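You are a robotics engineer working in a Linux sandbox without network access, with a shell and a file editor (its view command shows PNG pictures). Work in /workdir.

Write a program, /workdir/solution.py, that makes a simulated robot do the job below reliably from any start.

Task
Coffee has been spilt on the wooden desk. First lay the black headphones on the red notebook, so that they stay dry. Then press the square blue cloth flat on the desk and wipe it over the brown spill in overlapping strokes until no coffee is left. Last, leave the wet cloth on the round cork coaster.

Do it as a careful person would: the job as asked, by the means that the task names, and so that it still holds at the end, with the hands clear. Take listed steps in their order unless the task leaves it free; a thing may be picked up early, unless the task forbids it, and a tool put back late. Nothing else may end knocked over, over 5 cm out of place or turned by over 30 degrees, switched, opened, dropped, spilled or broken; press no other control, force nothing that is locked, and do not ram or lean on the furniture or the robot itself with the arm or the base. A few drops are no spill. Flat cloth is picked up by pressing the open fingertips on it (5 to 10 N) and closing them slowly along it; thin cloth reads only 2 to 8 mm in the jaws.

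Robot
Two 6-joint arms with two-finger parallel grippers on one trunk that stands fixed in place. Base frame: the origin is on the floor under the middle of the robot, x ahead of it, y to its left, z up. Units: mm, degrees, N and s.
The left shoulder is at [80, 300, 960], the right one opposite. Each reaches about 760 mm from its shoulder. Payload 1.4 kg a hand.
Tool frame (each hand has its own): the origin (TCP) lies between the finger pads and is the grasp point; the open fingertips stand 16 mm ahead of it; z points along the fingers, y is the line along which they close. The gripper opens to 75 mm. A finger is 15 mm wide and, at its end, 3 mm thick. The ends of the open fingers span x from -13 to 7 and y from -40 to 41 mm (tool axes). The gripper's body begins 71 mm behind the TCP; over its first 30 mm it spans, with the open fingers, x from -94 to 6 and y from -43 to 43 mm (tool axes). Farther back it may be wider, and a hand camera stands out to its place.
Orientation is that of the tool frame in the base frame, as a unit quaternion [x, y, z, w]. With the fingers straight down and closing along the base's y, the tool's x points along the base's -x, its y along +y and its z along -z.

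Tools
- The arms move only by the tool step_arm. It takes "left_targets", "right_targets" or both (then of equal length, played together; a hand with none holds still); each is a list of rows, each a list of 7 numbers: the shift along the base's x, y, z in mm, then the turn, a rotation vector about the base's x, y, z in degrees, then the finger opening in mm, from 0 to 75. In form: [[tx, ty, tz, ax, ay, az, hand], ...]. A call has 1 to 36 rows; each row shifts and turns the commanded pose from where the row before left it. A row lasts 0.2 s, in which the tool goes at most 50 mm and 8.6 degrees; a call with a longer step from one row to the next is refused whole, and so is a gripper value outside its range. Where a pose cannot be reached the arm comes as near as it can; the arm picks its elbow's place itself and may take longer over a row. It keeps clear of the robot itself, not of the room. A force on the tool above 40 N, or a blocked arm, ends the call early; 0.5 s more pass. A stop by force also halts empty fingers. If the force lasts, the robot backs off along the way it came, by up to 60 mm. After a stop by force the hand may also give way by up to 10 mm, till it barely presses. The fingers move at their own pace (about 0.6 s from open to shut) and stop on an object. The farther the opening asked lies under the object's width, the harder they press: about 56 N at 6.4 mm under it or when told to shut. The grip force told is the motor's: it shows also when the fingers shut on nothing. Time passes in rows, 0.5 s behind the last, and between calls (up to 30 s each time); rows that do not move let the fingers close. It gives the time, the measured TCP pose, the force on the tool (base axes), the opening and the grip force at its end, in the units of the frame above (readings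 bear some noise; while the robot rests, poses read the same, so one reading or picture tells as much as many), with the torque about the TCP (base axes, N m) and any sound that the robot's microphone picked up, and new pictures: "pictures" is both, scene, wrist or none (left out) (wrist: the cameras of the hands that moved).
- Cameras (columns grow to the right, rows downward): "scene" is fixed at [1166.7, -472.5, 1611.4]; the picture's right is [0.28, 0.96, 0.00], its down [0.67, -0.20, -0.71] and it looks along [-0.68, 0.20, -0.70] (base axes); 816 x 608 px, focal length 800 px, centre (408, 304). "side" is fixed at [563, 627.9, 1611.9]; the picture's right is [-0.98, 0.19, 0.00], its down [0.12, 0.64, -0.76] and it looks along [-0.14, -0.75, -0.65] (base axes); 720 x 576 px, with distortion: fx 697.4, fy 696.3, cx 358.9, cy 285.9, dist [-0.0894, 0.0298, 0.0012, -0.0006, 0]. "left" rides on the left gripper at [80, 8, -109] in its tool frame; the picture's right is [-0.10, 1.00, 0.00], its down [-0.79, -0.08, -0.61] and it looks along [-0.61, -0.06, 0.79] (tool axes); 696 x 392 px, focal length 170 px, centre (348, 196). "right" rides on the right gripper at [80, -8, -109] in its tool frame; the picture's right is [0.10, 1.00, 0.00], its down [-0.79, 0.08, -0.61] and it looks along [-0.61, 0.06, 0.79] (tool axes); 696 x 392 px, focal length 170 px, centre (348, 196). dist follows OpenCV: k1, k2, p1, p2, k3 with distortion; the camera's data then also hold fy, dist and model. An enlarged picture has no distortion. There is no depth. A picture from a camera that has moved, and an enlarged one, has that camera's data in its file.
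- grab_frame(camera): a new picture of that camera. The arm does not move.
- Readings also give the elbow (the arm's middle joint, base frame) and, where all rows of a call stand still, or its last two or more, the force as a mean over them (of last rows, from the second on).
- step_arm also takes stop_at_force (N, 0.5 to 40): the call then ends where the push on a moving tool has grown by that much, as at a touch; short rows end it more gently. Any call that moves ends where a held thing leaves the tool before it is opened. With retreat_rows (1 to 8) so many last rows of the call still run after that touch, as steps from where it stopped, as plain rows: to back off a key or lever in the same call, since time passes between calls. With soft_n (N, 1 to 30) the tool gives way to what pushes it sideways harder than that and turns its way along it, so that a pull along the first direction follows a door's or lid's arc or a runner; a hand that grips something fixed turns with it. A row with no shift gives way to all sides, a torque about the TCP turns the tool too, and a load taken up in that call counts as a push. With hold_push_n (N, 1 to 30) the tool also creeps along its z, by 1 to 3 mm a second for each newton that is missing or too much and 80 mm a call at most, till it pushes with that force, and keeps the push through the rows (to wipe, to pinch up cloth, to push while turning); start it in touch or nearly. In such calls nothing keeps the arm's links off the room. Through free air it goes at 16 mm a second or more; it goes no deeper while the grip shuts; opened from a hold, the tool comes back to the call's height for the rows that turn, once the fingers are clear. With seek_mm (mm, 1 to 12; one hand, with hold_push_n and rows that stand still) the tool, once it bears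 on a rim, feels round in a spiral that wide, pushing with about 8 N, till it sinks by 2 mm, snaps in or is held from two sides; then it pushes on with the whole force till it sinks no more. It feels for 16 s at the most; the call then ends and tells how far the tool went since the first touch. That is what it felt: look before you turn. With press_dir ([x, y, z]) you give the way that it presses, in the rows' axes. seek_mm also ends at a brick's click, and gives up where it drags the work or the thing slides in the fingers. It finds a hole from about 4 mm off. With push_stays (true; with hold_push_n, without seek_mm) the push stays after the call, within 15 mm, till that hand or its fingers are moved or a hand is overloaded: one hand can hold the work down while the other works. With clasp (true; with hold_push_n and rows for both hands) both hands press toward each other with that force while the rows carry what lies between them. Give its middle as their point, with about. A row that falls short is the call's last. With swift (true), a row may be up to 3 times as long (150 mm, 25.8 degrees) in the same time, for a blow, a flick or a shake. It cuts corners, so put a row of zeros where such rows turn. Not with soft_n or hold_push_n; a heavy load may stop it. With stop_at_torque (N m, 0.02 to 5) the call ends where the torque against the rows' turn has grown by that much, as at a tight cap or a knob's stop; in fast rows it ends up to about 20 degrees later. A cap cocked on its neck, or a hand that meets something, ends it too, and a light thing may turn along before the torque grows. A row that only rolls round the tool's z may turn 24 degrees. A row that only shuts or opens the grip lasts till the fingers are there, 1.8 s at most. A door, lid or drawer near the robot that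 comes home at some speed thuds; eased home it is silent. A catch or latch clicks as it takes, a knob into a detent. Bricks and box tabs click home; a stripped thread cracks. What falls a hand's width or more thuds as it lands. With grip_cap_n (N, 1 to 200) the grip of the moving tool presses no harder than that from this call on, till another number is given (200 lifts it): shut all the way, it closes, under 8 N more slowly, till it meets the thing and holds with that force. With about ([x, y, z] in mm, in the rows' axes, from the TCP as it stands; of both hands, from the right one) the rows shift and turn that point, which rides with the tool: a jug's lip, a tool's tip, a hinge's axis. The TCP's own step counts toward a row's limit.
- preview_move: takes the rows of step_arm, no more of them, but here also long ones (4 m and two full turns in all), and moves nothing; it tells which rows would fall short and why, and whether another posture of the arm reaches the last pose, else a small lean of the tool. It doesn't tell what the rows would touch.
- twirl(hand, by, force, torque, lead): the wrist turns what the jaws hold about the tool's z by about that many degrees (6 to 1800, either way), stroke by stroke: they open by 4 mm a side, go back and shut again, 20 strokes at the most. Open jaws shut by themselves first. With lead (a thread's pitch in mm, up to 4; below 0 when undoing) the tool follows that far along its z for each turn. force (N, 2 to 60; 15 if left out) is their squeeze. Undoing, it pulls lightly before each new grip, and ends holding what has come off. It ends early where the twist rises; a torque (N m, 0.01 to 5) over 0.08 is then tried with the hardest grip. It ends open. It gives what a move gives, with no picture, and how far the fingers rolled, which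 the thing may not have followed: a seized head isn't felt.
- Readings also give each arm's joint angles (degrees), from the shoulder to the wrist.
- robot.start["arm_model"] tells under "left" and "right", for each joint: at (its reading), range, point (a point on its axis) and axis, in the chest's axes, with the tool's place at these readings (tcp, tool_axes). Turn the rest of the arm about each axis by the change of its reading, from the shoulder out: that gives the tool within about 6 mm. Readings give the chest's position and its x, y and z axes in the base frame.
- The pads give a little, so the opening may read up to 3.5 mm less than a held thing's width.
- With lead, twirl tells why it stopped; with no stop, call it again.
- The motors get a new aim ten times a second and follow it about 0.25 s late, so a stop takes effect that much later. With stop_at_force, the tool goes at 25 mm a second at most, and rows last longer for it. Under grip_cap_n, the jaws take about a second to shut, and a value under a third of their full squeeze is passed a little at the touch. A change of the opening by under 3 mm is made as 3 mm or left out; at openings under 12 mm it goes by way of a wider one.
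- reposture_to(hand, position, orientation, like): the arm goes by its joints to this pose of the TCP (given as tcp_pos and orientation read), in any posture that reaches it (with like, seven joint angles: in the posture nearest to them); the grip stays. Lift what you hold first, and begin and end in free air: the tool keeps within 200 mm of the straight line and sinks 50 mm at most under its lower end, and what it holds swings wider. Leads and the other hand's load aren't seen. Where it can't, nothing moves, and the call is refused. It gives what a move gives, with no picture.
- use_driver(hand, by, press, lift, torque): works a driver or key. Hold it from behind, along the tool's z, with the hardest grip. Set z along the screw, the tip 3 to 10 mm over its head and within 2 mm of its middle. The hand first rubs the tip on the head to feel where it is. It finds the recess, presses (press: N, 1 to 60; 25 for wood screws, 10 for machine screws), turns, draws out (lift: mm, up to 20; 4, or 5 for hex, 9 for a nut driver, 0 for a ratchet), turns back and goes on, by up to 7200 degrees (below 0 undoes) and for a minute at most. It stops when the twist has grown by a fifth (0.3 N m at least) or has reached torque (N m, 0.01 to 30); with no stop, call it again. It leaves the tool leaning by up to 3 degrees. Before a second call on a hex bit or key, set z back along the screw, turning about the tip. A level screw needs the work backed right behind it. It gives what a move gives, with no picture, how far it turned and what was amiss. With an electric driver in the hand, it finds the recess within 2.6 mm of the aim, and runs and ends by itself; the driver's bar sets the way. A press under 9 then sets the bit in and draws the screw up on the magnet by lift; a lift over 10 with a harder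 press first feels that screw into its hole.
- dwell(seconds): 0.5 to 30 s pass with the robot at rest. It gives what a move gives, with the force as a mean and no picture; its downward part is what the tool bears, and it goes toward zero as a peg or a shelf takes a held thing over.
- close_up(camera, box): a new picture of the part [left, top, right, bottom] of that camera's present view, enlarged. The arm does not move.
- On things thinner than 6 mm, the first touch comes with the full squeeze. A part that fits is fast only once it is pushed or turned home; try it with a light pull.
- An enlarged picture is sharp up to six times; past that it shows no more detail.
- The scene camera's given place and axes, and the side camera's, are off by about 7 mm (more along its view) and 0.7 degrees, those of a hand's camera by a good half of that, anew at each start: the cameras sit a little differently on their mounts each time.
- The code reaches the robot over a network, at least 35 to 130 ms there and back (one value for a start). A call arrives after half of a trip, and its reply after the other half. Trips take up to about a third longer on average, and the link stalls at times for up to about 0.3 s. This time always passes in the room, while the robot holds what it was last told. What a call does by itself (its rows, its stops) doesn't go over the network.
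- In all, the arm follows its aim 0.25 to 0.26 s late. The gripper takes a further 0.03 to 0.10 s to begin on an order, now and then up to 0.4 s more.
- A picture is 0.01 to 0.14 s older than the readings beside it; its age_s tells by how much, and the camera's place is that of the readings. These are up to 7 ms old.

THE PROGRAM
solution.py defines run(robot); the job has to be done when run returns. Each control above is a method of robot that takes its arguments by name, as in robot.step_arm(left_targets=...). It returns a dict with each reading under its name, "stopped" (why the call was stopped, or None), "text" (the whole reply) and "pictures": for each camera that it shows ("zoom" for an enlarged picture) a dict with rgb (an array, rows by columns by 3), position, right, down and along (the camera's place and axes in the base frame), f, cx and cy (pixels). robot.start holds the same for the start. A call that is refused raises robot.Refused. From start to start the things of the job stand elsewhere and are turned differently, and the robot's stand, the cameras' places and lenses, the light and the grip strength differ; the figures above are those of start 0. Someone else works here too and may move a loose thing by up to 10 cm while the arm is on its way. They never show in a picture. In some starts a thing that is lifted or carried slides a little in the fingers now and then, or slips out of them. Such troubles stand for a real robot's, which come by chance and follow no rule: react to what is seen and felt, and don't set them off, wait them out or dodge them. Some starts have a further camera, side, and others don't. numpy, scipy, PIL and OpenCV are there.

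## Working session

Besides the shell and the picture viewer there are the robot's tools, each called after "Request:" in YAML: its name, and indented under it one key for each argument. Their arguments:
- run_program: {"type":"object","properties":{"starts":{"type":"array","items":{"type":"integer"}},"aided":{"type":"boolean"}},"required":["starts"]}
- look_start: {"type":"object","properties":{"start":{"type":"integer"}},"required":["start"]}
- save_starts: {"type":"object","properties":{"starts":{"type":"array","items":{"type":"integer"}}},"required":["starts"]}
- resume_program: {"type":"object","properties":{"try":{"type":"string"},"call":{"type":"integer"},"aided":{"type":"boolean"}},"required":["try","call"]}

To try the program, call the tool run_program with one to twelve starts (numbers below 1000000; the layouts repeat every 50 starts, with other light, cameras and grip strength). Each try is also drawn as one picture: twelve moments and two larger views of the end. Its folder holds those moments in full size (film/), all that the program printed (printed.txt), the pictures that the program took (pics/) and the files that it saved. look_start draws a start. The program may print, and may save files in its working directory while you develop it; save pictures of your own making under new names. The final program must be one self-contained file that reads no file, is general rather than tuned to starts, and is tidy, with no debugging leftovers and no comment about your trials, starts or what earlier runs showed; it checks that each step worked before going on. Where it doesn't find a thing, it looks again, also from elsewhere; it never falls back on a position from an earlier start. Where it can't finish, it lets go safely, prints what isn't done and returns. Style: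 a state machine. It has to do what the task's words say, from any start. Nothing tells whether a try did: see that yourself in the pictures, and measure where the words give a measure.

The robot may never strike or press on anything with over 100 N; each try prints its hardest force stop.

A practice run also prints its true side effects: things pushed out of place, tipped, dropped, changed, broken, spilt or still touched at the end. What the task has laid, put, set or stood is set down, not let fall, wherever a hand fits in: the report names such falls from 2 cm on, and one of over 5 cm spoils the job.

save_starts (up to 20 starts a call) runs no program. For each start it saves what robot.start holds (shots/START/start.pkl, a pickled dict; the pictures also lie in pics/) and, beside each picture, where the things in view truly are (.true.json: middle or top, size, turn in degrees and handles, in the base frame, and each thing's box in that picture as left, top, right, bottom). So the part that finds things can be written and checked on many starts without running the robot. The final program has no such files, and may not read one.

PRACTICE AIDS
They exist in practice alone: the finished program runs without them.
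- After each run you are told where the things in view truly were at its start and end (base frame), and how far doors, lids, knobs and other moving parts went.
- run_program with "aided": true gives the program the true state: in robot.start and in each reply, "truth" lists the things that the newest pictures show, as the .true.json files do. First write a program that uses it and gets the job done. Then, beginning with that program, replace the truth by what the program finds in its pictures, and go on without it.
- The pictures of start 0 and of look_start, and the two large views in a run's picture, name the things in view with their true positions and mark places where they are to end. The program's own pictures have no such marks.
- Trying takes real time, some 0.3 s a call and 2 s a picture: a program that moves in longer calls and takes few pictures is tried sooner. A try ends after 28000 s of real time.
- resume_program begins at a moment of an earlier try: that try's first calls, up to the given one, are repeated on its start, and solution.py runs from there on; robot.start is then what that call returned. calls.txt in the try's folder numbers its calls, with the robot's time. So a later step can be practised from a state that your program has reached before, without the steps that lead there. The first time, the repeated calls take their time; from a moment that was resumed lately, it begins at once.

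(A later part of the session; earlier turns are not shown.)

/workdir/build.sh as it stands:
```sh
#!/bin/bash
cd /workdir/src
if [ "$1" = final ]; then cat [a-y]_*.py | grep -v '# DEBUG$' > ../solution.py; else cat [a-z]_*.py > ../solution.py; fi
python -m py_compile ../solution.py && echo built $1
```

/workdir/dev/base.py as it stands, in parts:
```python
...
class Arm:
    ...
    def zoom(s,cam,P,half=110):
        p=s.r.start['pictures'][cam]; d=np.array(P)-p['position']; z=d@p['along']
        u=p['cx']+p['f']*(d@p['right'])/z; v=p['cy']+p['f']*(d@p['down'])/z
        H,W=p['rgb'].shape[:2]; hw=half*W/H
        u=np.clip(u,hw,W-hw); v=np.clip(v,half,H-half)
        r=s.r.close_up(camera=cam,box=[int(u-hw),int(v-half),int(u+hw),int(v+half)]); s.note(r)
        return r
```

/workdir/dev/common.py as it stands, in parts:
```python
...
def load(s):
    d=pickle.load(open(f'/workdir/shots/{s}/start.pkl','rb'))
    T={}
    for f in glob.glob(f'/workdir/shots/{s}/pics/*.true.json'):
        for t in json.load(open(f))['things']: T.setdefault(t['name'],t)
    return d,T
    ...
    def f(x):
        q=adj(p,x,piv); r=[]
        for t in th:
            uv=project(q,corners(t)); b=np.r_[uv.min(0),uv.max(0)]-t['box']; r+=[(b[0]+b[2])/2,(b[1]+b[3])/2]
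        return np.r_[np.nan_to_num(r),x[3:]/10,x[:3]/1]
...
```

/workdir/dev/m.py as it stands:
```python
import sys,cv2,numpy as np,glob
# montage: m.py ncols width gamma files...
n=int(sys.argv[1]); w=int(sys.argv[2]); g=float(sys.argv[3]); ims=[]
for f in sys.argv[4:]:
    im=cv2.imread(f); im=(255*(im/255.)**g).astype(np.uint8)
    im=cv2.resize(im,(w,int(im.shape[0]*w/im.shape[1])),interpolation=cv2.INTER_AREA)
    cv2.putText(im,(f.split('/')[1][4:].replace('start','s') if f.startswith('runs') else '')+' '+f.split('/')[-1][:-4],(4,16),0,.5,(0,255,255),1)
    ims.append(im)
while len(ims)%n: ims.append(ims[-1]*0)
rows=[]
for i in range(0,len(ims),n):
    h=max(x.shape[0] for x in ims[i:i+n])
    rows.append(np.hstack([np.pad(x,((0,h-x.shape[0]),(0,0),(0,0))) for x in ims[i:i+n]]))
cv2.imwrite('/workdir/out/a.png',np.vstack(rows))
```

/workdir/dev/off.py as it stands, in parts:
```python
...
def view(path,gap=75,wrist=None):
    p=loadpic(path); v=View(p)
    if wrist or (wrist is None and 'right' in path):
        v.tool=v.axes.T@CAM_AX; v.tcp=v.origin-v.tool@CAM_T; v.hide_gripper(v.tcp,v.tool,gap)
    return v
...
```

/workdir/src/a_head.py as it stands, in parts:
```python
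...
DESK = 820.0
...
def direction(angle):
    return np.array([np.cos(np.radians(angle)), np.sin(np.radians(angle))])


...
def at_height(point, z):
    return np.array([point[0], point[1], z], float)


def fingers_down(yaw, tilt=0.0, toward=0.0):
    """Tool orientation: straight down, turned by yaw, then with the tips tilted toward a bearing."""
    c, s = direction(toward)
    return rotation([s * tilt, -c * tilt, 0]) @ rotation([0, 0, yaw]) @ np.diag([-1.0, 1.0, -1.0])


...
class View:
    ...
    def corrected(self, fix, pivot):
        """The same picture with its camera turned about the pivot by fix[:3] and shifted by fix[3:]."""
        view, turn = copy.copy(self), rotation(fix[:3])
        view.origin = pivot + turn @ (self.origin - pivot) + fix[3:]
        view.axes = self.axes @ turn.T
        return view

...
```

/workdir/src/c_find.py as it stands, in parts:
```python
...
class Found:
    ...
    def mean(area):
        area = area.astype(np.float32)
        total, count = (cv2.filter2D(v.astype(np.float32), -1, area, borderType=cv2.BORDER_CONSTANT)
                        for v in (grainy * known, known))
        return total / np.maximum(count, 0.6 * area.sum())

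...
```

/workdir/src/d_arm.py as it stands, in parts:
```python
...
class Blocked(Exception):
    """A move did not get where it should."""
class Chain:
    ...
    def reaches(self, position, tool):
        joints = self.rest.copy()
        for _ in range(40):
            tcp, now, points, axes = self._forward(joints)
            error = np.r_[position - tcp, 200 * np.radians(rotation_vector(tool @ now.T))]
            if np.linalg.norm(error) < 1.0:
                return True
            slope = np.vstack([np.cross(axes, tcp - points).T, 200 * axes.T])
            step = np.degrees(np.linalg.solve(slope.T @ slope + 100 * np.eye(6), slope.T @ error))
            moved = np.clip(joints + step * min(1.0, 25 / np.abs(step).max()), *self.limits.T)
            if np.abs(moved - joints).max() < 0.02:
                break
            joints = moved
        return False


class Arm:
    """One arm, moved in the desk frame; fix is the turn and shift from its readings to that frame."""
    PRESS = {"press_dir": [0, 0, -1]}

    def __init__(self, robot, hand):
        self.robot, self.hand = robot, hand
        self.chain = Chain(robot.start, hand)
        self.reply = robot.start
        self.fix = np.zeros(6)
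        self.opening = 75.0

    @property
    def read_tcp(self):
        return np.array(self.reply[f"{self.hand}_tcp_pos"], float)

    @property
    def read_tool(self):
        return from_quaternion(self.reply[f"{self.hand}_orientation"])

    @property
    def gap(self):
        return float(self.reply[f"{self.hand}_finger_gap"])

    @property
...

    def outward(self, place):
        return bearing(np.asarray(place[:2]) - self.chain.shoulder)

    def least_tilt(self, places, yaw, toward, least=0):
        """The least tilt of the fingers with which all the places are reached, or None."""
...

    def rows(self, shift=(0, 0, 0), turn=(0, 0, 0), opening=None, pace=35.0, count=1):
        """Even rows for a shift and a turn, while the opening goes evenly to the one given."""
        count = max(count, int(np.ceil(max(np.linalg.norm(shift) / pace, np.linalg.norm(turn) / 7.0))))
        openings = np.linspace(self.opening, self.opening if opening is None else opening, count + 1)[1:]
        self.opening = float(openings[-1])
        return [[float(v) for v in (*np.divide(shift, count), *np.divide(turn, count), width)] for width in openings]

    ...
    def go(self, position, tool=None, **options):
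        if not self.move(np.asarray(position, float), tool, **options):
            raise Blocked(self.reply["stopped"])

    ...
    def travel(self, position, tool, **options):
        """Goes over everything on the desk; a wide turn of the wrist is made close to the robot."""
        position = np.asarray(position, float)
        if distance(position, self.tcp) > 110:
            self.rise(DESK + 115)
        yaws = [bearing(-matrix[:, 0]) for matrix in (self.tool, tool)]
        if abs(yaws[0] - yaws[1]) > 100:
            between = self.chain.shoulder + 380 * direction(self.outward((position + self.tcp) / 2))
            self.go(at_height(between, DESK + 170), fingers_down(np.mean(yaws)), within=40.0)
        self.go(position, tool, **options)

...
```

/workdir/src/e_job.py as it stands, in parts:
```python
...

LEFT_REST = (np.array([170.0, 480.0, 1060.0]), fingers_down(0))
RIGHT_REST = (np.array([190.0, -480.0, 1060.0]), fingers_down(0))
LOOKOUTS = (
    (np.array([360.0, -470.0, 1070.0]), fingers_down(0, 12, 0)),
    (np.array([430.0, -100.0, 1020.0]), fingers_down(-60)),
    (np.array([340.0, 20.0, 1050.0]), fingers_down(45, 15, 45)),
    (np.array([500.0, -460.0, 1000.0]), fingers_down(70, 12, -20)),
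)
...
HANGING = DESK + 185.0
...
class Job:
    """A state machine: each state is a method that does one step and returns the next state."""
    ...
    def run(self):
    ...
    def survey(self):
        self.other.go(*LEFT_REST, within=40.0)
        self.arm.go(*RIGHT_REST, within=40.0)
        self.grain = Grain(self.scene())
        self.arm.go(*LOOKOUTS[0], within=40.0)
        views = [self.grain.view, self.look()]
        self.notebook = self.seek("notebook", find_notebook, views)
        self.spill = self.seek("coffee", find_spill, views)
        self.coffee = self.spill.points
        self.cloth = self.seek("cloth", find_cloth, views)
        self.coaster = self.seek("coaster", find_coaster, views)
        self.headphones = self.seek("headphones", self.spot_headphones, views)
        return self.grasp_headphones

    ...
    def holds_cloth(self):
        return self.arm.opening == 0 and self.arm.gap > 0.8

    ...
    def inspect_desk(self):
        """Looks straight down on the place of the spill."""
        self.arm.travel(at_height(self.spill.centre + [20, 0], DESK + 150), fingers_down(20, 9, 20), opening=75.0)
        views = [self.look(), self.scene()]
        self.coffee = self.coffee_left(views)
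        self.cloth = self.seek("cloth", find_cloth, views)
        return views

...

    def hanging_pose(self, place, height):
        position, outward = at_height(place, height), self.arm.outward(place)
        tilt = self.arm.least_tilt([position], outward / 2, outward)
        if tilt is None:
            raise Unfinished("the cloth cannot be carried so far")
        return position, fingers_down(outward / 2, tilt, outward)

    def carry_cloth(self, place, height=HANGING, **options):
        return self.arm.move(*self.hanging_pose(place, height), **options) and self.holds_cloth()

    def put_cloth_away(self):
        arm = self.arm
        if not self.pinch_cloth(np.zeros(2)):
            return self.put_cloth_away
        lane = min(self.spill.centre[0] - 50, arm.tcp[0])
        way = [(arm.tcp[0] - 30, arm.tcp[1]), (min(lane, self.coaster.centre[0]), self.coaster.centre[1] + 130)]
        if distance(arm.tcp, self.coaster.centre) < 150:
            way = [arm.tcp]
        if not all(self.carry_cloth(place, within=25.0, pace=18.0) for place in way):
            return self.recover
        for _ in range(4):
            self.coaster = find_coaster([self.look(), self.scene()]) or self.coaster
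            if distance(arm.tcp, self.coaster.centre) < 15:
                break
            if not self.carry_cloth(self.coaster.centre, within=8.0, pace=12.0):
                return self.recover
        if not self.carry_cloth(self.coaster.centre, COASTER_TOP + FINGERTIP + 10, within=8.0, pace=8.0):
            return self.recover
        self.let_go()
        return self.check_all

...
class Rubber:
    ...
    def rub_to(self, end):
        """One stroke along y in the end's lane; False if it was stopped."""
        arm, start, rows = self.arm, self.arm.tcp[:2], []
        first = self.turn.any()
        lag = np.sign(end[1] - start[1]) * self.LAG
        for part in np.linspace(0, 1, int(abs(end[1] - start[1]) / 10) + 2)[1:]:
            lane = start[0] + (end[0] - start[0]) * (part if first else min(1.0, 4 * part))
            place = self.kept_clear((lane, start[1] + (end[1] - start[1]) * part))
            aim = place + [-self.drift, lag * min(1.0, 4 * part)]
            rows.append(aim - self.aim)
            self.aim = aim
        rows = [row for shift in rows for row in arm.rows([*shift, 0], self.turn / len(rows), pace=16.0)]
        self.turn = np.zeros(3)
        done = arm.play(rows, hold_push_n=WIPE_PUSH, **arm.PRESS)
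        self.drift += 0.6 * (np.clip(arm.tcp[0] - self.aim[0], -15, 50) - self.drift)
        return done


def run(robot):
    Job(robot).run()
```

```bash
cd /workdir; head -14 runs/008_start21/log.txt | cut -c1-330; head -8 runs/008_start16/log.txt | cut -c1-330; cat runs/008_start21/calls.txt | head -5 | cut -c1-300
```

```text
STATE survey
    1 t=1.4 n=7 d=[-136, 180, 44] o=75 -> [250, 380, 1033] yaw=0 lean=[0.1, 0.0] F=[4, 1, 3] gap=75.0  
      TEXT left hand out of reach, approached as far as the arm can: row 4 (row 4: joint 4 at its end (1 is at the shoulder); short by 32.0 mm and 0.0 degrees)
      TRUE headphones [721.0, -445.0, 862.0] yaw=-90.0 tilt=3 z=[814.0, 910.0]
      TRUE notebook [714.0, -150.0, 826.0] yaw=-94.0 tilt=0 z=[820.0, 833.0]
      TRUE cleaning cloth [423.0, 98.0, 821.0] z=822.0 open=1.0
      TRUE coaster [380.0, -588.0, 823.0] yaw=-138.0 tilt=0 z=[820.0, 826.0]
    2 t=2.2 n=4 d=[-80, 100, 27] o=75 -> [243, 388, 1034] yaw=0 lean=[0.3, 0.2] F=[3, 0, 3] gap=75.0  
      TEXT left hand out of reach, approached as far as the arm can: row 1 (row 1: joint 4 at its end (1 is at the shoulder); short by 22.0 mm and 0.0 degrees)
    3 t=2.9 n=4 d=[-73, 92, 26] o=75 -> [237, 397, 1034] yaw=0 lean=[0.3, 0.2] F=[3, -1, 2] gap=75.0  
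      TEXT left hand out of reach, approached as far as the arm can: row 1 (row 1: joint 4 at its end (1 is at the shoulder); short by 20.0 mm and 0.0 degrees)
    4 t=3.7 n=4 d=[-67, 83, 26] o=75 -> [231, 403, 1035] yaw=-0 lean=[0.5, 0.5] F=[4, 0, 2] gap=75.0  
      TEXT left hand out of reach, approached as far as the arm can: row 1 (row 1: joint 4 at its end (1 is at the shoulder); short by 19.0 mm and 0.0 degrees)
STATE recover
STATE survey
    1 t=1.8 n=13 d=[-98, 435, 44] o=75 -> [233, 212, 1032] yaw=-0 lean=[0.1, -0.2] F=[2, -2, 1] gap=74.9  
      TEXT left hand out of reach, approached as far as the arm can: row 6 (row 6: joint 4 at its end (1 is at the shoulder); short by 33.0 mm and 0.0 degrees)
      TRUE headphones [671.0, -395.0, 862.0] yaw=-90.0 tilt=3 z=[814.0, 910.0]
      TRUE notebook [602.0, -104.0, 826.0] yaw=-88.0 tilt=0 z=[820.0, 833.0]
      TRUE cleaning cloth [373.0, 148.0, 821.0] z=822.0 open=1.0
      TRUE coaster [430.0, -410.0, 823.0] yaw=129.0 tilt=0 z=[820.0, 826.0]
    2 t=2.5 n=8 d=[-63, 268, 28] o=75 -> [231, 222, 1032] yaw=-0 lean=[0.3, -0.2] F=[3, -1, 2] gap=74.9  
1 1.4 s step_arm
2 2.2 s step_arm
3 2.9 s step_arm
4 3.7 s step_arm
5 6.3 s step_arm
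```

```bash
cd /workdir/src; python - <<'E'
s=open('e_job.py').read()
s=s.replace("np.array([170.0, 480.0, 1060.0])","np.array([180.0, 480.0, 1000.0])").replace("np.array([190.0, -480.0, 1060.0])","np.array([190.0, -490.0, 1000.0])")
s=s.replace("(np.array([360.0, -470.0, 1070.0]), fingers_down(0, 12, 0))","(np.array([360.0, -460.0, 1050.0]), fingers_down(0, 16, 0))")
s=s.replace("(np.array([430.0, -100.0, 1020.0]), fingers_down(-60))","(np.array([440.0, -110.0, 1005.0]), fingers_down(-60, 9, 25))")
s=s.replace("(np.array([340.0, 20.0, 1050.0]), fingers_down(45, 15, 45))","(np.array([330.0, 0.0, 1030.0]), fingers_down(45, 18, 45))")
s=s.replace("        return done\n","        return done and not arm.fell_short\n")
open('e_job.py','w').write(s)
s=open('d_arm.py').read()
s=s.replace('''    def outward(self''','''    @property
    def fell_short(self):
        return "out of reach" in self.reply["text"]

    def outward(self''')
s=s.replace('''                return False
        return True

    def move''','''                return False
            if self.fell_short:
                break
        return True

    def move''')
open('d_arm.py','w').write(s)
E
cd ../dev; cat > t.py <<'E'
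from off import *
d,T=load(0)
class R: pass
r=R(); r.start=d; j=Job(r)
print([j.arm.chain.reaches(*p) for p in LOOKOUTS+(RIGHT_REST,)],j.other.chain.reaches(*LEFT_REST))
for y in (40,120,200,300,400): print(j.other.chain.reaches(np.array([268-(y-40)*.2,y,1005]),fingers_down(0)),end=' ')
for az in (0,20,40): print([j.arm.chain.reaches(at_height(j.arm.chain.shoulder+380*direction(az),990),fingers_down(y)) for y in(-20,0,40)])
for p in ((402,-230),(495,-130),(495,-230)): print(j.arm.chain.reaches(at_height(p,970),fingers_down(20,9,20)))
E
python t.py; ../build.sh
```

```text
[True, True, True, True, True] True
False False False False False [False, False, False]
[False, False, False]
[False, False, False]
True
False
False
built
```

```bash
cd /workdir/src; python - <<'E'
s=open('d_arm.py').read()
s=s.replace('''    def rows(self, shift''','''    def upright(self, position, yaw, least=0):
        """The pose at this position and yaw with the fingers tilted outward no more than reach needs."""
        outward = self.outward(position)
        tilt = self.least_tilt([position], yaw, outward, least)
        if tilt is None:
            raise Blocked("a pose is out of reach")
        return position, fingers_down(yaw, tilt, outward)

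    def rows(self, shift''')
s=s.replace('''            between = self.chain.shoulder + 380 * direction(self.outward((position + self.tcp) / 2))
            self.go(at_height(between, DESK + 170), fingers_down(np.mean(yaws)), within=40.0)''','''            between = self.chain.shoulder + 400 * direction(self.outward((position + self.tcp) / 2))
            self.go(*self.upright(at_height(between, DESK + 150), np.mean(yaws)), within=40.0)''')
open('d_arm.py','w').write(s)
s=open('e_job.py').read()
s=s.replace("LEFT_REST = (np.array([180.0, 480.0, 1000.0]), fingers_down(0))","LEFT_WAY = (np.array([290.0, 310.0, 995.0]), np.array([180.0, 490.0, 995.0]))")
s=s.replace("        self.other.go(*LEFT_REST, within=40.0)\n","        for place in LEFT_WAY:\n            self.other.move(place, within=80.0)\n")
s=s.replace('''        self.arm.travel(at_height(self.spill.centre + [20, 0], DESK + 150), fingers_down(20, 9, 20), opening=75.0)''',
'''        self.arm.travel(*self.arm.upright(at_height(self.spill.centre + [10, 0], DESK + 150), 20), opening=75.0)''')
a=s.index("    def hanging_pose"); b=s.index("    def put_cloth_away")
s=s[:a]+'''    def carry_cloth(self, place, height=HANGING, **options):
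        arm = self.arm
        return arm.move(*arm.upright(at_height(place, height), arm.outward(place) / 2), **options) and \\
            self.holds_cloth()

'''+s[b:]
open('e_job.py','w').write(s)
E
../build.sh
```

```text
built
```

Request:
run_program:
  starts: [21,16,26]
  aided: true

```text
start 21: the program ran to its end; ended at 259 s after 156 calls; force stops 0; side effects: headphones was let fall 2 cm into its place; picture: runs/009_start21/film.png
truly, at the start (base frame, mm): headphones middle [721.0, -445.0, 862.0], turned -90.0 degrees; notebook middle [714.0, -150.0, 826.0], turned -94.0 degrees; cleaning cloth middle [423.0, 98.0, 821.0], its own corners [[313.0, 198.0, 821.0], [326.0, -9.0, 821.0], [525.0, 1.0, 821.0], [512.0, 208.0, 822.0]], 100% lying open; coaster middle [380.0, -588.0, 823.0], turned -138.0 degrees; usb stick middle [586.0, 215.0, 824.0], turned -78.0 degrees; usb stick middle [581.0, 170.0, 824.0], turned -90.0 degrees; memory card middle [585.0, 100.0, 825.0], turned -96.0 degrees; memory card middle [585.0, 60.0, 825.0], turned -89.0 degrees; card tray middle [585.0, 60.0, 825.0], turned -90.0 degrees; pen middle [655.0, 150.0, 825.0], turned -83.0 degrees; spare windscreen middle [705.0, 260.0, 868.0], turned -90.0 degrees; memory card middle [585.0, 20.0, 825.0], turned -82.0 degrees
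truly, at the end (base frame, mm): headphones middle [716.0, -177.0, 875.0], turned -121.0 degrees; notebook middle [714.0, -150.0, 826.0], turned -94.0 degrees; cleaning cloth middle [373.0, 19.0, 823.0], its own corners [[256.0, -23.0, 786.0], [421.0, -103.0, 821.0], [472.0, 45.0, 821.0], [350.0, 129.0, 822.0]], 80% lying open; coaster middle [380.0, -588.0, 823.0], turned -138.0 degrees
truly, parts that move: microphone turns from 0 (shut) to 25 (open) degrees: 0 at the start, 0 to 0 on the way, 0 at the end; ctrl key slides from 0 (shut) to 2 (open) mm: -0 at the start, -0 to -0 on the way, -0 at the end; fn key slides from 0 (shut) to 2 (open) mm: -0 at the start, -0 to -0 on the way, -0 at the end; shift key slides from 0 (shut) to 2 (open) mm: -0 at the start, -0 to -0 on the way, -0 at the end; alt key slides from 0 (shut) to 2 (open) mm: -0 at the start, -0 to -0 on the way, -0 at the end; caps key slides from 0 (shut) to 2 (open) mm: -0 at the start, -0 to -0 on the way, -0 at the end; tab key slides from 0 (shut) to 2 (open) mm: -0 at the start, -0 to -0 on the way, -0 at the end; tick key slides from 0 (shut) to 2 (open) mm: -0 at the start, -0 to -0 on the way, -0 at the end
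take_cloth_to_wipe: the arm fell short of its aim
take_cloth_to_wipe: the arm fell short of its aim
take_cloth_to_wipe: the arm fell short of its aim
Giving up: the step 'take_cloth_to_wipe' keeps failing.
Not done: the coffee is not wiped up; the cloth is not on the coaster.
survey grasp_hea lay_headp recover check_hea grasp_hea lay_headp check_hea take_clot wipe check_des take_clot wipe check_des take_clot wipe check_des take_clot recover check_all take_clot recover check_all take_clot recover check_all

start 16: the program ran to its end; ended at 249 s after 138 calls; force stops 0; side effects: none; picture: runs/009_start16/film.png
truly, at the start (base frame, mm): headphones middle [671.0, -395.0, 862.0], turned -90.0 degrees; notebook middle [602.0, -104.0, 826.0], turned -88.0 degrees; cleaning cloth middle [373.0, 148.0, 821.0], its own corners [[263.0, 248.0, 821.0], [276.0, 41.0, 821.0], [475.0, 52.0, 821.0], [462.0, 258.0, 822.0]], 100% lying open; coaster middle [430.0, -410.0, 823.0], turned 129.0 degrees; memory card middle [535.0, 70.0, 825.0], turned -82.0 degrees; memory card middle [535.0, 110.0, 825.0], turned -89.0 degrees; card tray middle [535.0, 110.0, 825.0], turned -90.0 degrees; memory card middle [535.0, 150.0, 825.0], turned -96.0 degrees; usb stick middle [531.0, 220.0, 824.0], turned -90.0 degrees; usb stick middle [535.0, 265.0, 824.0], turned -78.0 degrees; pen middle [605.0, 200.0, 825.0], turned -83.0 degrees
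truly, at the end (base frame, mm): headphones middle [600.0, -94.0, 875.0], turned -92.0 degrees; notebook middle [602.0, -104.0, 826.0], turned -88.0 degrees; cleaning cloth middle [429.0, -404.0, 838.0], its own corners [[482.0, -336.0, 834.0], [344.0, -400.0, 824.0], [415.0, -425.0, 827.0], [473.0, -410.0, 827.0]], 27% lying open; coaster middle [430.0, -411.0, 823.0], turned 129.0 degrees; usb stick middle [544.0, 333.0, 824.0], turned -92.0 degrees; microphone middle [468.0, -736.0, 1200.0], turned to 0.0 degrees (shut 0.0, open 25.0); usb stick middle [544.0, 316.0, 824.0], turned -92.0 degrees
truly, parts that move: microphone turns from 0 (shut) to 25 (open) degrees: 0 at the start, 0 to 0 on the way, 0 at the end; ctrl key slides from 0 (shut) to 2 (open) mm: -0 at the start, -0 to -0 on the way, -0 at the end; fn key slides from 0 (shut) to 2 (open) mm: -0 at the start, -0 to -0 on the way, -0 at the end; shift key slides from 0 (shut) to 2 (open) mm: -0 at the start, -0 to -0 on the way, -0 at the end; alt key slides from 0 (shut) to 2 (open) mm: -0 at the start, -0 to -0 on the way, -0 at the end; caps key slides from 0 (shut) to 2 (open) mm: -0 at the start, -0 to -0 on the way, -0 at the end; letter z key slides from 0 (shut) to 2 (open) mm: -0 at the start, -0 to -0 on the way, -0 at the end; letter a key slides from 0 (shut) to 2 (open) mm: -0 at the start, -0 to -0 on the way, -0 at the end
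The job is done.
survey grasp_hea lay_headp check_hea take_clot wipe check_des put_cloth check_all take_clot wipe check_des put_cloth check_all

start 26: the program ran to its end; ended at 357 s after 197 calls; force stops 0; side effects: none; picture: runs/009_start26/film.png
truly, at the start (base frame, mm): headphones middle [671.0, -495.0, 862.0], turned -90.0 degrees; notebook middle [603.0, -288.0, 826.0], turned 84.0 degrees; cleaning cloth middle [373.0, 48.0, 821.0], its own corners [[263.0, 148.0, 821.0], [276.0, -59.0, 821.0], [475.0, -48.0, 821.0], [462.0, 158.0, 822.0]], 100% lying open; coaster middle [396.0, -593.0, 823.0], turned -163.0 degrees; usb stick middle [535.0, 165.0, 824.0], turned -78.0 degrees; usb stick middle [531.0, 120.0, 824.0], turned -90.0 degrees; spare windscreen middle [655.0, 210.0, 868.0], turned -90.0 degrees; memory card middle [535.0, 50.0, 825.0], turned -96.0 degrees; pen middle [605.0, 100.0, 825.0], turned -83.0 degrees; memory card middle [535.0, 10.0, 825.0], turned -89.0 degrees; card tray middle [535.0, 10.0, 825.0], turned -90.0 degrees; rechargeable cell middle [675.0, 142.0, 831.0], turned -90.0 degrees; memory card middle [535.0, -30.0, 825.0], turned -82.0 degrees
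truly, at the end (base frame, mm): headphones middle [605.0, -302.0, 875.0], turned -97.0 degrees; notebook middle [604.0, -302.0, 826.0], turned 90.0 degrees; cleaning cloth middle [346.0, 4.0, 826.0], its own corners [[253.0, 105.0, 821.0], [296.0, -90.0, 822.0], [441.0, -62.0, 825.0], [429.0, 74.0, 823.0]], 68% lying open; coaster middle [396.0, -593.0, 823.0], turned -163.0 degrees
truly, parts that move: microphone turns from 0 (shut) to 25 (open) degrees: 0 at the start, 0 to 0 on the way, 0 at the end; ctrl key slides from 0 (shut) to 2 (open) mm: -0 at the start, -0 to -0 on the way, -0 at the end; fn key slides from 0 (shut) to 2 (open) mm: -0 at the start, -0 to -0 on the way, -0 at the end; shift key slides from 0 (shut) to 2 (open) mm: -0 at the start, -0 to -0 on the way, -0 at the end; caps key slides from 0 (shut) to 2 (open) mm: -0 at the start, -0 to -0 on the way, -0 at the end; alt key slides from 0 (shut) to 2 (open) mm: -0 at the start, -0 to -0 on the way, -0 at the end; tab key slides from 0 (shut) to 2 (open) mm: -0 at the start, -0 to -0 on the way, -0 at the end; tick key slides from 0 (shut) to 2 (open) mm: -0 at the start, -0 to -0 on the way, -0 at the end
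Giving up: the step 'take_cloth_to_wipe' keeps failing.
Not done: the coffee is not wiped up; the cloth is not on the coaster.
survey grasp_hea lay_headp check_hea take_clot wipe check_des take_clot wipe check_des take_clot wipe check_des take_clot wipe check_des take_clot wipe check_des take_clot wipe check_des
```

```bash
cd /workdir; cat > lg.sh <<'E'
#!/bin/bash
# lg.sh run from to : compact log
grep -v grab_frame runs/$1/log.txt | sed -n "$2,$3p" | sed 's/\.0\b//g; s/cleaning //; s/, /,/g; s/^ *//; s/headphones/hp/' | cut -c1-${4:-170}
E
chmod +x lg.sh; ./lg.sh 009_start21 1 125
```

```text
STATE survey
1 t=0.8 n=1 d=[-16,10,-21] o=75 -> [291,309,995] yaw=0 lean=[-0.2,-0.3] F=[3,-1,3] gap=75  
TRUE hp [721,-445,862] yaw=-90 tilt=3 z=[814,910]
TRUE notebook [714,-150,826] yaw=-94 tilt=0 z=[820,833]
TRUE cloth [423,98,821] z=822 open=1
TRUE coaster [380,-588,823] yaw=-138 tilt=0 z=[820,826]
2 t=2.8 n=7 d=[-111,181,0] o=75 -> [177,491,996] yaw=0 lean=[-0.3,0.1] F=[0,-2,0] gap=75  
3 t=4.6 n=6 d=[-106,-139,-15] o=75 -> [190,-491,1002] yaw=0 lean=[-0.3,-0.7] F=[2,0,0] gap=75  
5 t=6.4 n=6 d=[170,31,48] o=75 -> [357,-460,1048] yaw=-0 lean=[15.8,0.3] F=[-4,2,-4] gap=75  
fix [-1.1,-0.2,2.5,-4.2,-27.7,-0.4] (273,343)
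find_notebook: [717.5,-166.5] h=-4 s=0.88
find_spill: [473.6,-202.1] h=0 s=4844.00
find_cloth: [422.7,80.2] h=0 s=40977.00
find_coaster: [380,-612] h=0 s=0.87
find_hp: None
7 t=8.3 n=1 d=[7,28,2] o=75 -> [364,-460,1048] yaw=0 lean=[15.9,0.8] F=[1,-1,-1] gap=75  
fix [-1,-0.3,2.6,-3.5,-27,-0.1] (258,341)
find_hp: None
10 t=11.7 n=11 d=[75,349,-43] o=75 -> [438,-111,1010] yaw=-60 lean=[8.7,3.3] F=[-2,-1,0] gap=75  
fix [-0.9,0.3,2.9,0.9,-18.6,2.3] (159,192)
find_hp: [731.5,-449.5] h=-10 s=0.64
find_hp: [731.5,-458.5] h=-10 s=0.66
STATE grasp_hp
13 t=16.1 n=11 d=[162,-331,-76] o=58 -> [604,-431,937] yaw=-100 lean=[20.4,-4.6] F=[-1,0,0] gap=56.9  
fix [-1.2,1.1,2.9,4.1,-14.3,-1.6] (126,143)
find_hp: [726.5,-459] h=0 s=0.64
find_hp: [729.5,-461.5] h=0 s=0.71
15 t=18.3 n=4 d=[7,-30,-39] o=58 -> [616,-456,896] yaw=-91 lean=[22.6,-6.3] F=[6,-2,2] gap=56.9  
fix [-1.1,1.2,2.7,4.1,-13.6,-2.7] (63,71)
find_hp: [727,-461.5] h=-4 s=0.56
find_hp: [729.5,-463] h=0 s=0.65
17 t=21.5 n=10 d=[16,-6,-43] o=58 -> [630,-461,851] yaw=-91 lean=[21.8,-6.2] F=[-8,4,0] gap=56.9 [16] 
18 t=24.9 n=12 d=[0,0,0] o=0 -> [626,-461,849] yaw=-91 lean=[21,-6.1] F=[3,-2,3] gap=10.5  
TRUE hp [704,-456,895] yaw=-96 tilt=21 z=[815,976]
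STATE lay_hp
19 t=26.6 n=5 d=[5,-1,33] o=0 -> [620,-459,857] yaw=-91 lean=[19.1,-5.6] F=[-2,1,-4] gap=10.5  
TRUE hp [700,-455,899] yaw=-96 tilt=19 z=[821,977]
20 t=28 n=4 d=[11,-2,26] o=0 -> [631,-462,877] yaw=-91 lean=[21.4,-6.3] F=[0,0,-4] gap=10.5  
TRUE hp [708,-458,923] yaw=-96 tilt=22 z=[842,1004]
21 t=30.9 n=19 d=[-11,293,5] o=0 -> [642,-323,904] yaw=-90 lean=[24.3,-2.1] F=[-1,-1,0] gap=0  STOP stopped in row 10 (right hand): the held thing left the tool; the comm
TEXT stopped in row 10 (right hand): the held thing left the tool; the commanded pose is now the measured one
TRUE hp [729,-347,862] yaw=-104 tilt=3 z=[814,910]
STATE recover
22 t=33.5 n=10 d=[0,0,0] o=50 -> [642,-323,905] yaw=-91 lean=[24.3,-2.1] F=[3,0,1] gap=50.1  
23 t=34.9 n=4 d=[-21,2,45] o=50 -> [623,-321,943] yaw=-90 lean=[23.8,-2.1] F=[0,0,-2] gap=50.1  
STATE check_hp
fix [-1.7,1.3,2.5,4.1,-15.4,-3.2] (92,106)
find_notebook: [717.5,-168] h=-4 s=0.83
find_hp: [736,-356] h=-14 s=0.55
find_hp: [737.5,-358.5] h=-10 s=0.66
STATE grasp_hp
26 t=37 n=2 d=[-10,-16,-6] o=58 -> [611,-338,949] yaw=-99 lean=[18.7,-2.3] F=[-13,1,-5] gap=58.2  
fix [-2,1.1,3.2,4.1,-11.9,-2.3] (98,113)
find_hp: [736,-360] h=-14 s=0.64
find_hp: [737.5,-360] h=-10 s=0.72
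28 t=39.1 n=4 d=[16,-7,-56] o=58 -> [626,-341,894] yaw=-100 lean=[17.2,-1.2] F=[-3,1,1] gap=58.2  
fix [-2.1,0.7,3.4,3.7,-11.1,-1.6] (55,66)
find_hp: [736.5,-358.5] h=-10 s=0.59
find_hp: [738,-361] h=-10 s=0.68
30 t=42.3 n=10 d=[15,-3,-43] o=58 -> [639,-344,850] yaw=-100 lean=[17.1,-1.3] F=[-8,1,0] gap=58.2 [16] 
31 t=51 n=12 d=[0,0,0] o=0 -> [635,-342,848] yaw=-100 lean=[16.1,-0.8] F=[-1,0,1] gap=9.8  
TRUE hp [710,-364,887] yaw=-116 tilt=16 z=[814,959]
STATE lay_hp
32 t=52.6 n=5 d=[6,-1,34] o=0 -> [636,-343,867] yaw=-100 lean=[15.7,-1.4] F=[12,-2,-1] gap=9.8  
TRUE hp [711,-366,903] yaw=-116 tilt=15 z=[832,975]
33 t=53.8 n=3 d=[5,0,16] o=0 -> [639,-344,877] yaw=-100 lean=[16.4,-1.3] F=[-8,1,-4] gap=9.8  
TRUE hp [713,-366,915] yaw=-116 tilt=16 z=[842,987]
34 t=56.6 n=11 d=[-19,174,6] o=0 -> [621,-181,879] yaw=-89 lean=[16.6,3.2] F=[-12,-3,-5] gap=9.8  
TRUE hp [701,-192,918] yaw=-105 tilt=17 z=[843,993]
35 t=57.4 n=1 d=[-1,11,4] o=0 -> [620,-171,878] yaw=-88 lean=[16.9,3.8] F=[3,-1,-2] gap=9.8  
TRUE hp [700,-180,917] yaw=-104 tilt=17 z=[841,993]
fix [-1.5,0.4,2.7,2.2,-16.1,-3.1] (61,66)
find_notebook: [716.5,-167.5] h=-4 s=0.78
38 t=59.1 n=4 d=[0,6,-14] o=0 -> [617,-170,866] yaw=-88 lean=[17.4,4.3] F=[-7,-2,-4] gap=9.8 [16] 
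TRUE hp [699,-174,908] yaw=-104 tilt=17 z=[831,984]
39 t=60.4 n=1 d=[0,0,0] o=12 -> [618,-168,868] yaw=-88 lean=[17.9,4.6] F=[-4,-2,-1] gap=13.5  
TRUE hp [709,-170,888] yaw=-106 tilt=6 z=[833,942]
40 t=61.8 n=1 d=[0,0,0] o=15 -> [619,-167,869] yaw=-88 lean=[18.1,4.7] F=[-12,-2,1] gap=15.9  
TRUE hp [709,-170,890] yaw=-107 tilt=12 z=[832,948]
41 t=63.1 n=1 d=[0,0,0] o=18 -> [625,-165,875] yaw=-87 lean=[19.6,5] F=[-4,0,-2] gap=17.8  
TRUE hp [716,-178,876] yaw=-119 tilt=3 z=[827,924]
42 t=63.9 n=1 d=[0,0,0] o=22 -> [628,-162,879] yaw=-87 lean=[20.4,5.6] F=[4,1,-1] gap=21.8  
TRUE hp [716,-178,875] yaw=-121 tilt=3 z=[828,923]
43 t=64.8 n=1 d=[0,0,0] o=26 -> [628,-162,880] yaw=-87 lean=[20.4,5.6] F=[-2,0,-2] gap=25.7  
TRUE hp [716,-177,875] yaw=-121 tilt=3 z=[828,922]
44 t=65.8 n=1 d=[0,0,0] o=32 -> [630,-162,881] yaw=-87 lean=[20.8,5.7] F=[2,1,-2] gap=31.9  
45 t=66.8 n=1 d=[0,0,0] o=42 -> [630,-162,881] yaw=-87 lean=[21,5.8] F=[7,2,0] gap=41.9  
46 t=68.7 n=7 d=[-29,-8,74] o=42 -> [602,-169,951] yaw=-87 lean=[20.8,5.7] F=[1,0,-2] gap=41.9  
STATE check_hp
fix [-1.6,0.3,2.7,2,-13.9,-1.9] (125,140)
find_notebook: [717.5,-168] h=-4 s=0.70
find_hp: [724,-195] h=-32 s=0.71
find_hp: [721.5,-193.5] h=-32 s=0.63
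STATE take_cloth_to_wipe
49 t=72.9 n=13 d=[-181,39,18] o=42 -> [424,-126,980] yaw=-3 lean=[3.6,3.4] F=[11,4,4] gap=41.9  
50 t=76.2 n=13 d=[28,138,-42] o=50 -> [452,9,947] yaw=81 lean=[1.4,22.9] F=[4,0,0] gap=50.8  
fix [-1.4,-2.2,2.5,3.2,-21,-2.1] (30,40)
find_cloth: [422.6,79] h=0 s=41418.00
53 t=78.2 n=5 d=[5,53,-74] o=50 -> [458,54,874] yaw=82 lean=[3.8,25.6] F=[-11,-9,-2] gap=50.8  
fix None (30,40)
fix None (30,40)
55 t=80 n=5 d=[1,1,-32] o=50 -> [460,57,844] yaw=82 lean=[3.9,26] F=[-3,-2,1] gap=50.8  
56 t=81.8 n=6 d=[0,0,0] o=50 -> [462,61,838] yaw=82 lean=[4.1,26.9] F=[6,3,7] gap=48.8 [7] 
TRUE cloth [425,101,821] z=823 open=1
57 t=85.4 n=12 d=[0,0,0] o=0 -> [467,69,837] yaw=83 lean=[4.9,29.1] F=[-4,-3,7] gap=2.1 [7] 
TRUE cloth [440,105,824] z=851 open=0.84
STATE wipe
58 t=89.6 n=18 d=[-29,-179,0] o=0 -> [461,-88,833] yaw=84 lean=[21.5,6.9] F=[4,7,9] gap=2.1 [4.5] 
TRUE cloth [443,-41,825] z=860 open=0.78
fix [-1.2,-1.7,3.1,4.9,-17.6,1.9] (49,52)
60 t=93.7 n=17 d=[-7,-162,0] o=0 -> [465,-253,836] yaw=85 lean=[22,6] F=[2,6,8] gap=2.1 [4.5] 
TRUE cloth [452,-198,825] z=847 open=0.65
61 t=97.1 n=14 d=[12,148,0] o=0 -> [453,-150,836] yaw=80 lean=[18.5,-2.6] F=[-4,-8,7] gap=2.1 [4.5] 
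TRUE cloth [440,-130,826] z=853 open=0.71
62 t=100.7 n=15 d=[31,-148,0] o=0 -> [494,-260,837] yaw=84 lean=[19.5,4] F=[3,5,9] gap=2.1 [4.5] 
TRUE cloth [474,-209,825] z=842 open=0.64
63 t=103.8 n=13 d=[-2,148,0] o=0 -> [481,-149,836] yaw=80 lean=[18.2,-2.3] F=[-4,-8,7] gap=2.1 [4.5] 
TRUE cloth [466,-133,825] z=846 open=0.73
64 t=107.2 n=14 d=[-15,-148,0] o=0 -> [485,-257,837] yaw=85 lean=[21.1,4.9] F=[3,6,8] gap=2.1 [4.5] 
TRUE cloth [468,-206,825] z=845 open=0.64
65 t=110.8 n=15 d=[-29,148,0] o=0 -> [441,-150,836] yaw=80 lean=[19.2,-2.6] F=[-3,-6,8] gap=2.1 [4.5] 
TRUE cloth [436,-122,825] z=848 open=0.65
66 t=114.1 n=14 d=[6,-148,0] o=0 -> [460,-259,837] yaw=84 lean=[20.6,4.7] F=[2,6,7] gap=2.1 [4.5] 
TRUE cloth [442,-203,826] z=847 open=0.56
67 t=117.7 n=15 d=[15,148,0] o=0 -> [456,-149,837] yaw=81 lean=[18.1,-2.3] F=[0,-5,8] gap=2.1 [4.5] 
```

```bash
cd /workdir; grep -n -B8 coffee_left runs/009_start*/log.txt | grep -E "coffee_left|grab_frame \['right|fix" | sed 's/runs.009_//; s/log.txt//' | cut -c1-110 | awk 'NR<=40'; grep -n -E "out of reach" runs/009_start*/log.txt | cut -c1-230 | head -5
```

```text
start16/-122-   60 grab_frame ['right']
start16/-123-      fix [-1.4, 2.2, 0.8, 1.0, -15.4, -1.2] (196, 202)
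start16/:125:      coffee_left None
start16/-172-   83 grab_frame ['right']
start16/-173-      fix [0.9, 2.4, 0.6, -3.2, -1.3, -1.8] (137, 192)
start16/-176-   86 grab_frame ['right']
start16/-177-      fix [-1.2, 2.3, 0.8, 0.3, -14.4, -2.6] (189, 197)
start16/:179:      coffee_left 23 cells [520.0, 64.2]..[524.5, 73.2]
start16/-232-  110 grab_frame ['right']
start16/-233-      fix [-1.2, 2.3, 0.8, 1.2, -14.4, -0.6] (210, 219)
start16/:235:      coffee_left None
start16/-293-  132 grab_frame ['right']
start16/-294-      fix [0.9, 2.5, 0.7, -2.9, -0.3, -1.1] (152, 201)
start16/-298-  135 grab_frame ['right']
start16/-299-      fix [-1.2, 2.3, 0.8, 0.3, -14.2, -2.4] (190, 198)
start16/:301:      coffee_left None
start21/-158-   74 grab_frame ['right']
start21/-159-      fix [-1.4, -0.6, 3.1, -0.3, -21.6, 0.6] (180, 211)
start21/:161:      coffee_left 35 cells [575.1, -9.1]..[581.1, 2.9]
start21/-204-   95 grab_frame ['right']
start21/-205-      fix [-1.3, -0.9, 3.3, -0.7, -21.7, 0.1] (224, 244)
start21/:207:      coffee_left 33 cells [627.6, -40.6]..[635.1, -30.1]
start21/-278-  122 grab_frame ['right']
start21/-279-      fix [-1.2, -0.6, 3.2, -0.3, -21.6, 1.0] (167, 186)
start21/:281:      coffee_left 62 cells [684.6, -58.6]..[704.1, -46.6]
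start21/-296-  129 grab_frame ['right']
start21/-297-      fix [-1.0, -1.1, 3.2, 2.6, -23.1, 0.9] (86, 100)
start21/-301-  132 grab_frame ['right']
start21/-302-      fix [-1.3, -0.7, 3.2, -0.3, -22.1, 0.1] (180, 199)
start21/:304:      coffee_left 66 cells [684.6, -58.6]..[704.1, -46.6]
start21/-321-  139 grab_frame ['right']
start21/-322-      fix [-0.8, -1.1, 3.2, 3.1, -23.2, 1.0] (82, 93)
start21/-326-  142 grab_frame ['right']
start21/-327-      fix [-1.2, -0.7, 3.2, -0.5, -21.0, 0.1] (180, 202)
start21/:329:      coffee_left 94 cells [414.6, -432.1]..[704.1, -45.1]
start21/-346-  149 grab_frame ['right']
start21/-347-      fix [-1.3, -1.4, 3.0, 2.6, -22.1, 0.1] (86, 96)
start21/-351-  152 grab_frame ['right']
start21/-352-      fix [-1.1, -0.8, 3.3, -0.5, -21.5, 0.3] (173, 206)
start21/:354:      coffee_left 68 cells [684.6, -58.6]..[704.1, -46.6]
runs/009_start16/log.txt:21:      TEXT right hand out of reach, approached as far as the arm can: row 13 (row 13: joint 4 at its end (1 is at the shoulder); short by 7.0 mm and 2.0 degrees)
runs/009_start16/log.txt:24:      TEXT right hand out of reach, approached as far as the arm can: row 1 (row 1: joint 4 at its end (1 is at the shoulder); short by 13.0 mm and 1.0 degrees)
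runs/009_start16/log.txt:62:      TEXT right hand out of reach, approached as far as the arm can: row 8 (row 8: joint 4 at its end (1 is at the shoulder); short by 7.0 mm and 0.0 degrees)
runs/009_start16/log.txt:64:      TEXT right hand out of reach, approached as far as the arm can: row 1 (row 1: joint 4 at its end (1 is at the shoulder); short by 7.0 mm and 2.0 degrees)
runs/009_start16/log.txt:130:      TEXT right hand out of reach, approached as far as the arm can: row 11 (row 11: joint 4 at its end (1 is at the shoulder); short by 19.0 mm and 6.0 degrees)
```

```bash
cd /workdir; ls runs/009_start16/pics | grep scene.png | tr '\n' ' '; python dev/m.py 4 500 0.9 $(ls runs/009_start16/pics/*_scene.png | sed -n '2p;5p;6p;9p;11p;12p') runs/009_start16/pics/060_right.png runs/009_start16/pics/*zoom.png runs/009_start21/pics/074_right.png runs/009_start21/pics/075_scene.png runs/009_start21/pics/*zoom.png runs/009_start26/pics/*zoom.png; grep -E "coffee_left" runs/009_start26/log.txt
```

```text
000_scene.png 005_scene.png 026_scene.png 040_scene.png 044_scene.png 077_scene.png 081_scene.png 093_scene.png 096_scene.png 103_scene.png 106_scene.png 109_scene.png 134_scene.png 137_scene.png 148_scene.png 151_scene.png 157_scene.png 160_scene.png       coffee_left 16 cells [531.0, -37.0]..[534.0, -29.5]
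      coffee_left 16 cells [582.0, -67.0]..[586.5, -59.5]
      coffee_left 19 cells [652.5, -67.0]..[660.0, -59.5]
      coffee_left 15 cells [627.0, -205.0]..[631.5, -199.0]
      coffee_left 47 cells [615.0, -205.0]..[631.5, -196.0]
      coffee_left 126 cells [594.0, -221.5]..[627.0, -206.5][ WARN:0@0.169] global loadsave.cpp:275 findDecoder imread_('runs/009_start16/pics/060_right.png'): can't open/read file: check file path/integrity
Traceback (most recent call last):
  File "/workdir/dev/m.py", line 5, in <module>
    im=cv2.imread(f); im=(255*(im/255.)**g).astype(np.uint8)
                               ~~^~~~~
TypeError: unsupported operand type(s) for /: 'NoneType' and 'float'
```

View /workdir/out/a.png

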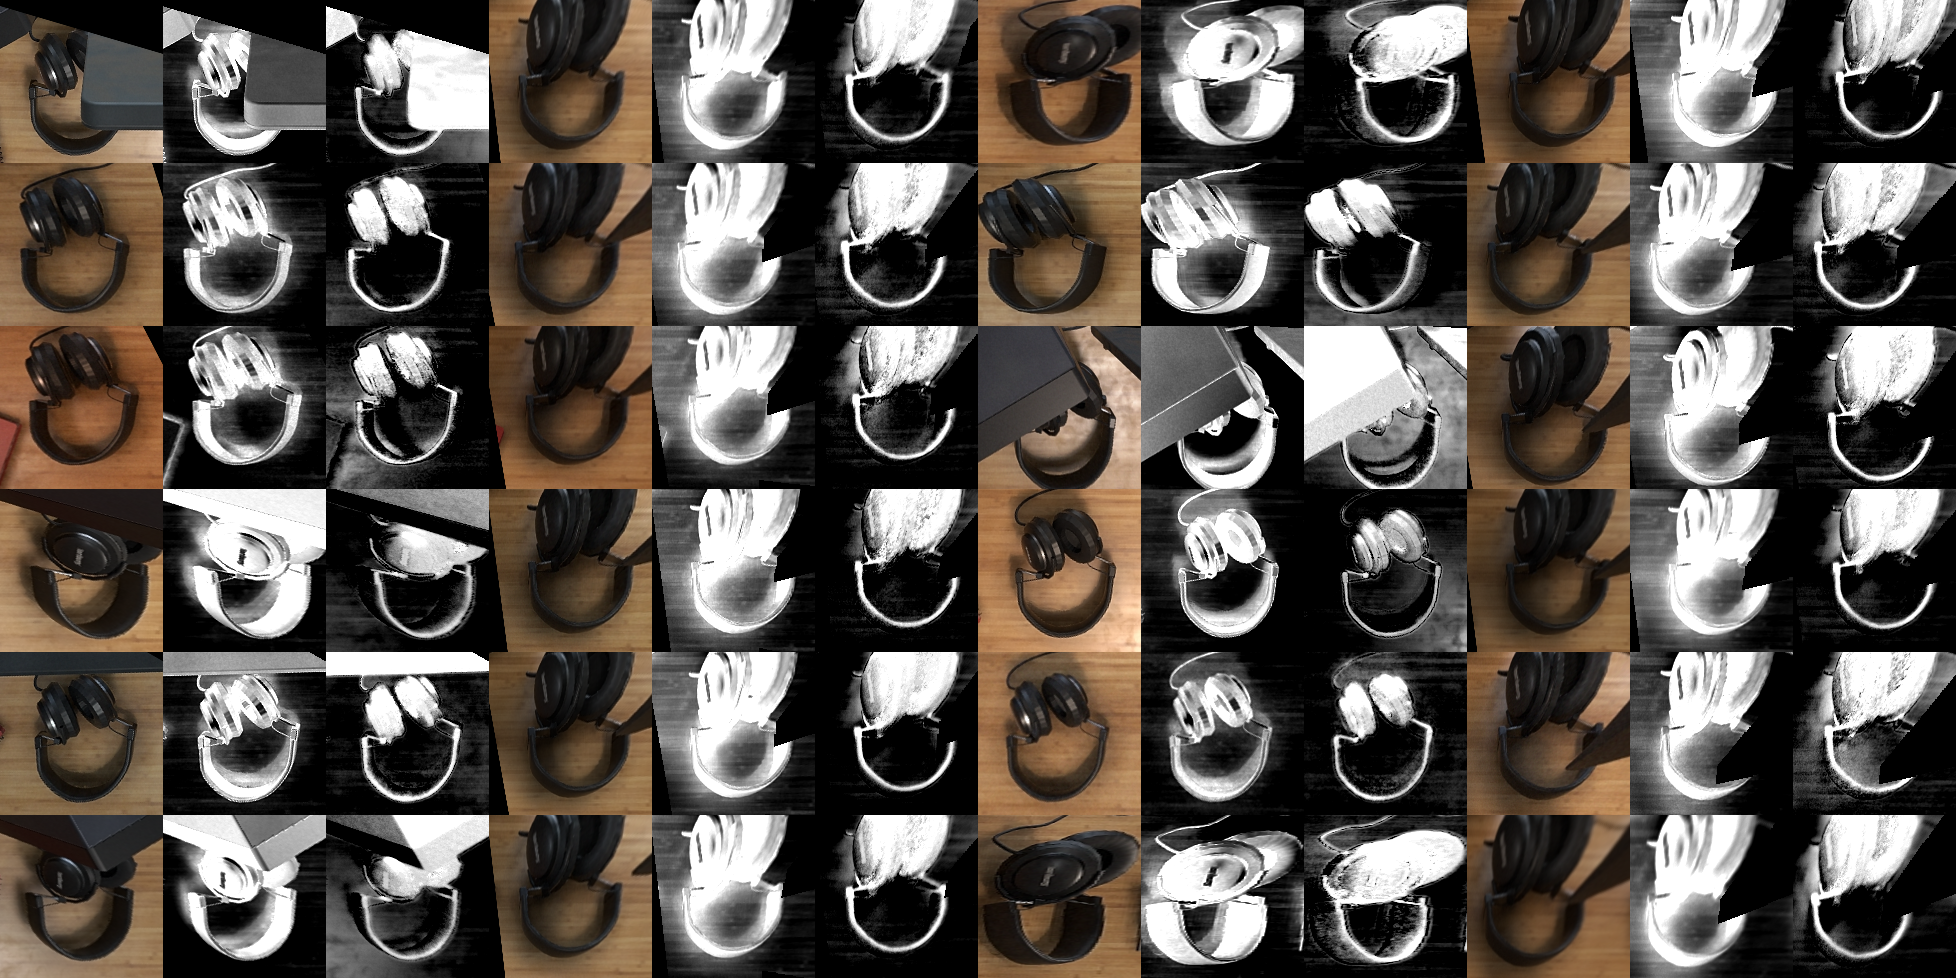

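```bash
cd /workdir; cat >> dev/off.py <<'E'
def looks(run):
    """list of dict(n, cam, state, path, view(corrected)) for each grab_frame of a run"""
    d=f'/workdir/runs/{run}/'; meta=json.load(open(d+'meta.json')); out=[]; state=None; fix=np.zeros(6)
    files={c:[f for f in sorted(glob.glob(d+f'pics/*_{c}.png')) if '000_' not in f] for c in('right','scene','zoom')}
    for l in open(d+'log.txt'):
        w=l.split()
        if w and w[0]=='STATE': state=w[1]
        if len(w)>2 and w[1] in('grab_frame','close_up'):
            cam='zoom' if w[1]=='close_up' else w[2].strip("[]',"); m=meta[w[0]]; e=dict(n=int(w[0]),cam=cam,state=state,path=files[cam].pop(0),gap=m['gap'],tcp=np.array(m['tcp']))
            if m.get('fix'): fix=np.array(m['fix'])
            e['fix']=fix; e['src']=w[2].strip("[]',"); out.append(e)
    return out
def vw(e):
    v=view(e['path'],e['gap'],e['src']=='right')
    return v.corrected(e['fix'],e['tcp']) if e['src']=='right' else v
E
cd dev; cat > t.py <<'E'
from off import *
import subprocess
fs=[]
for r in('009_start16','009_start21','009_start26'):
    L=looks(r); c=[e for e in L if e['state']=='check_desk'][:2]; z=glob.glob(f'/workdir/runs/{r}/pics/*zoom.png')
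    a=[e for e in L if e['state']=='take_cloth_to_wipe' and e['cam']=='scene'][0]
    fs+=[a['path']]+[e['path'] for e in c]+z
subprocess.run(['python','dev/m.py','4','500','0.9']+[f[9:] for f in fs],cwd='/workdir')
E
python t.py
```

```text
(no output)
```

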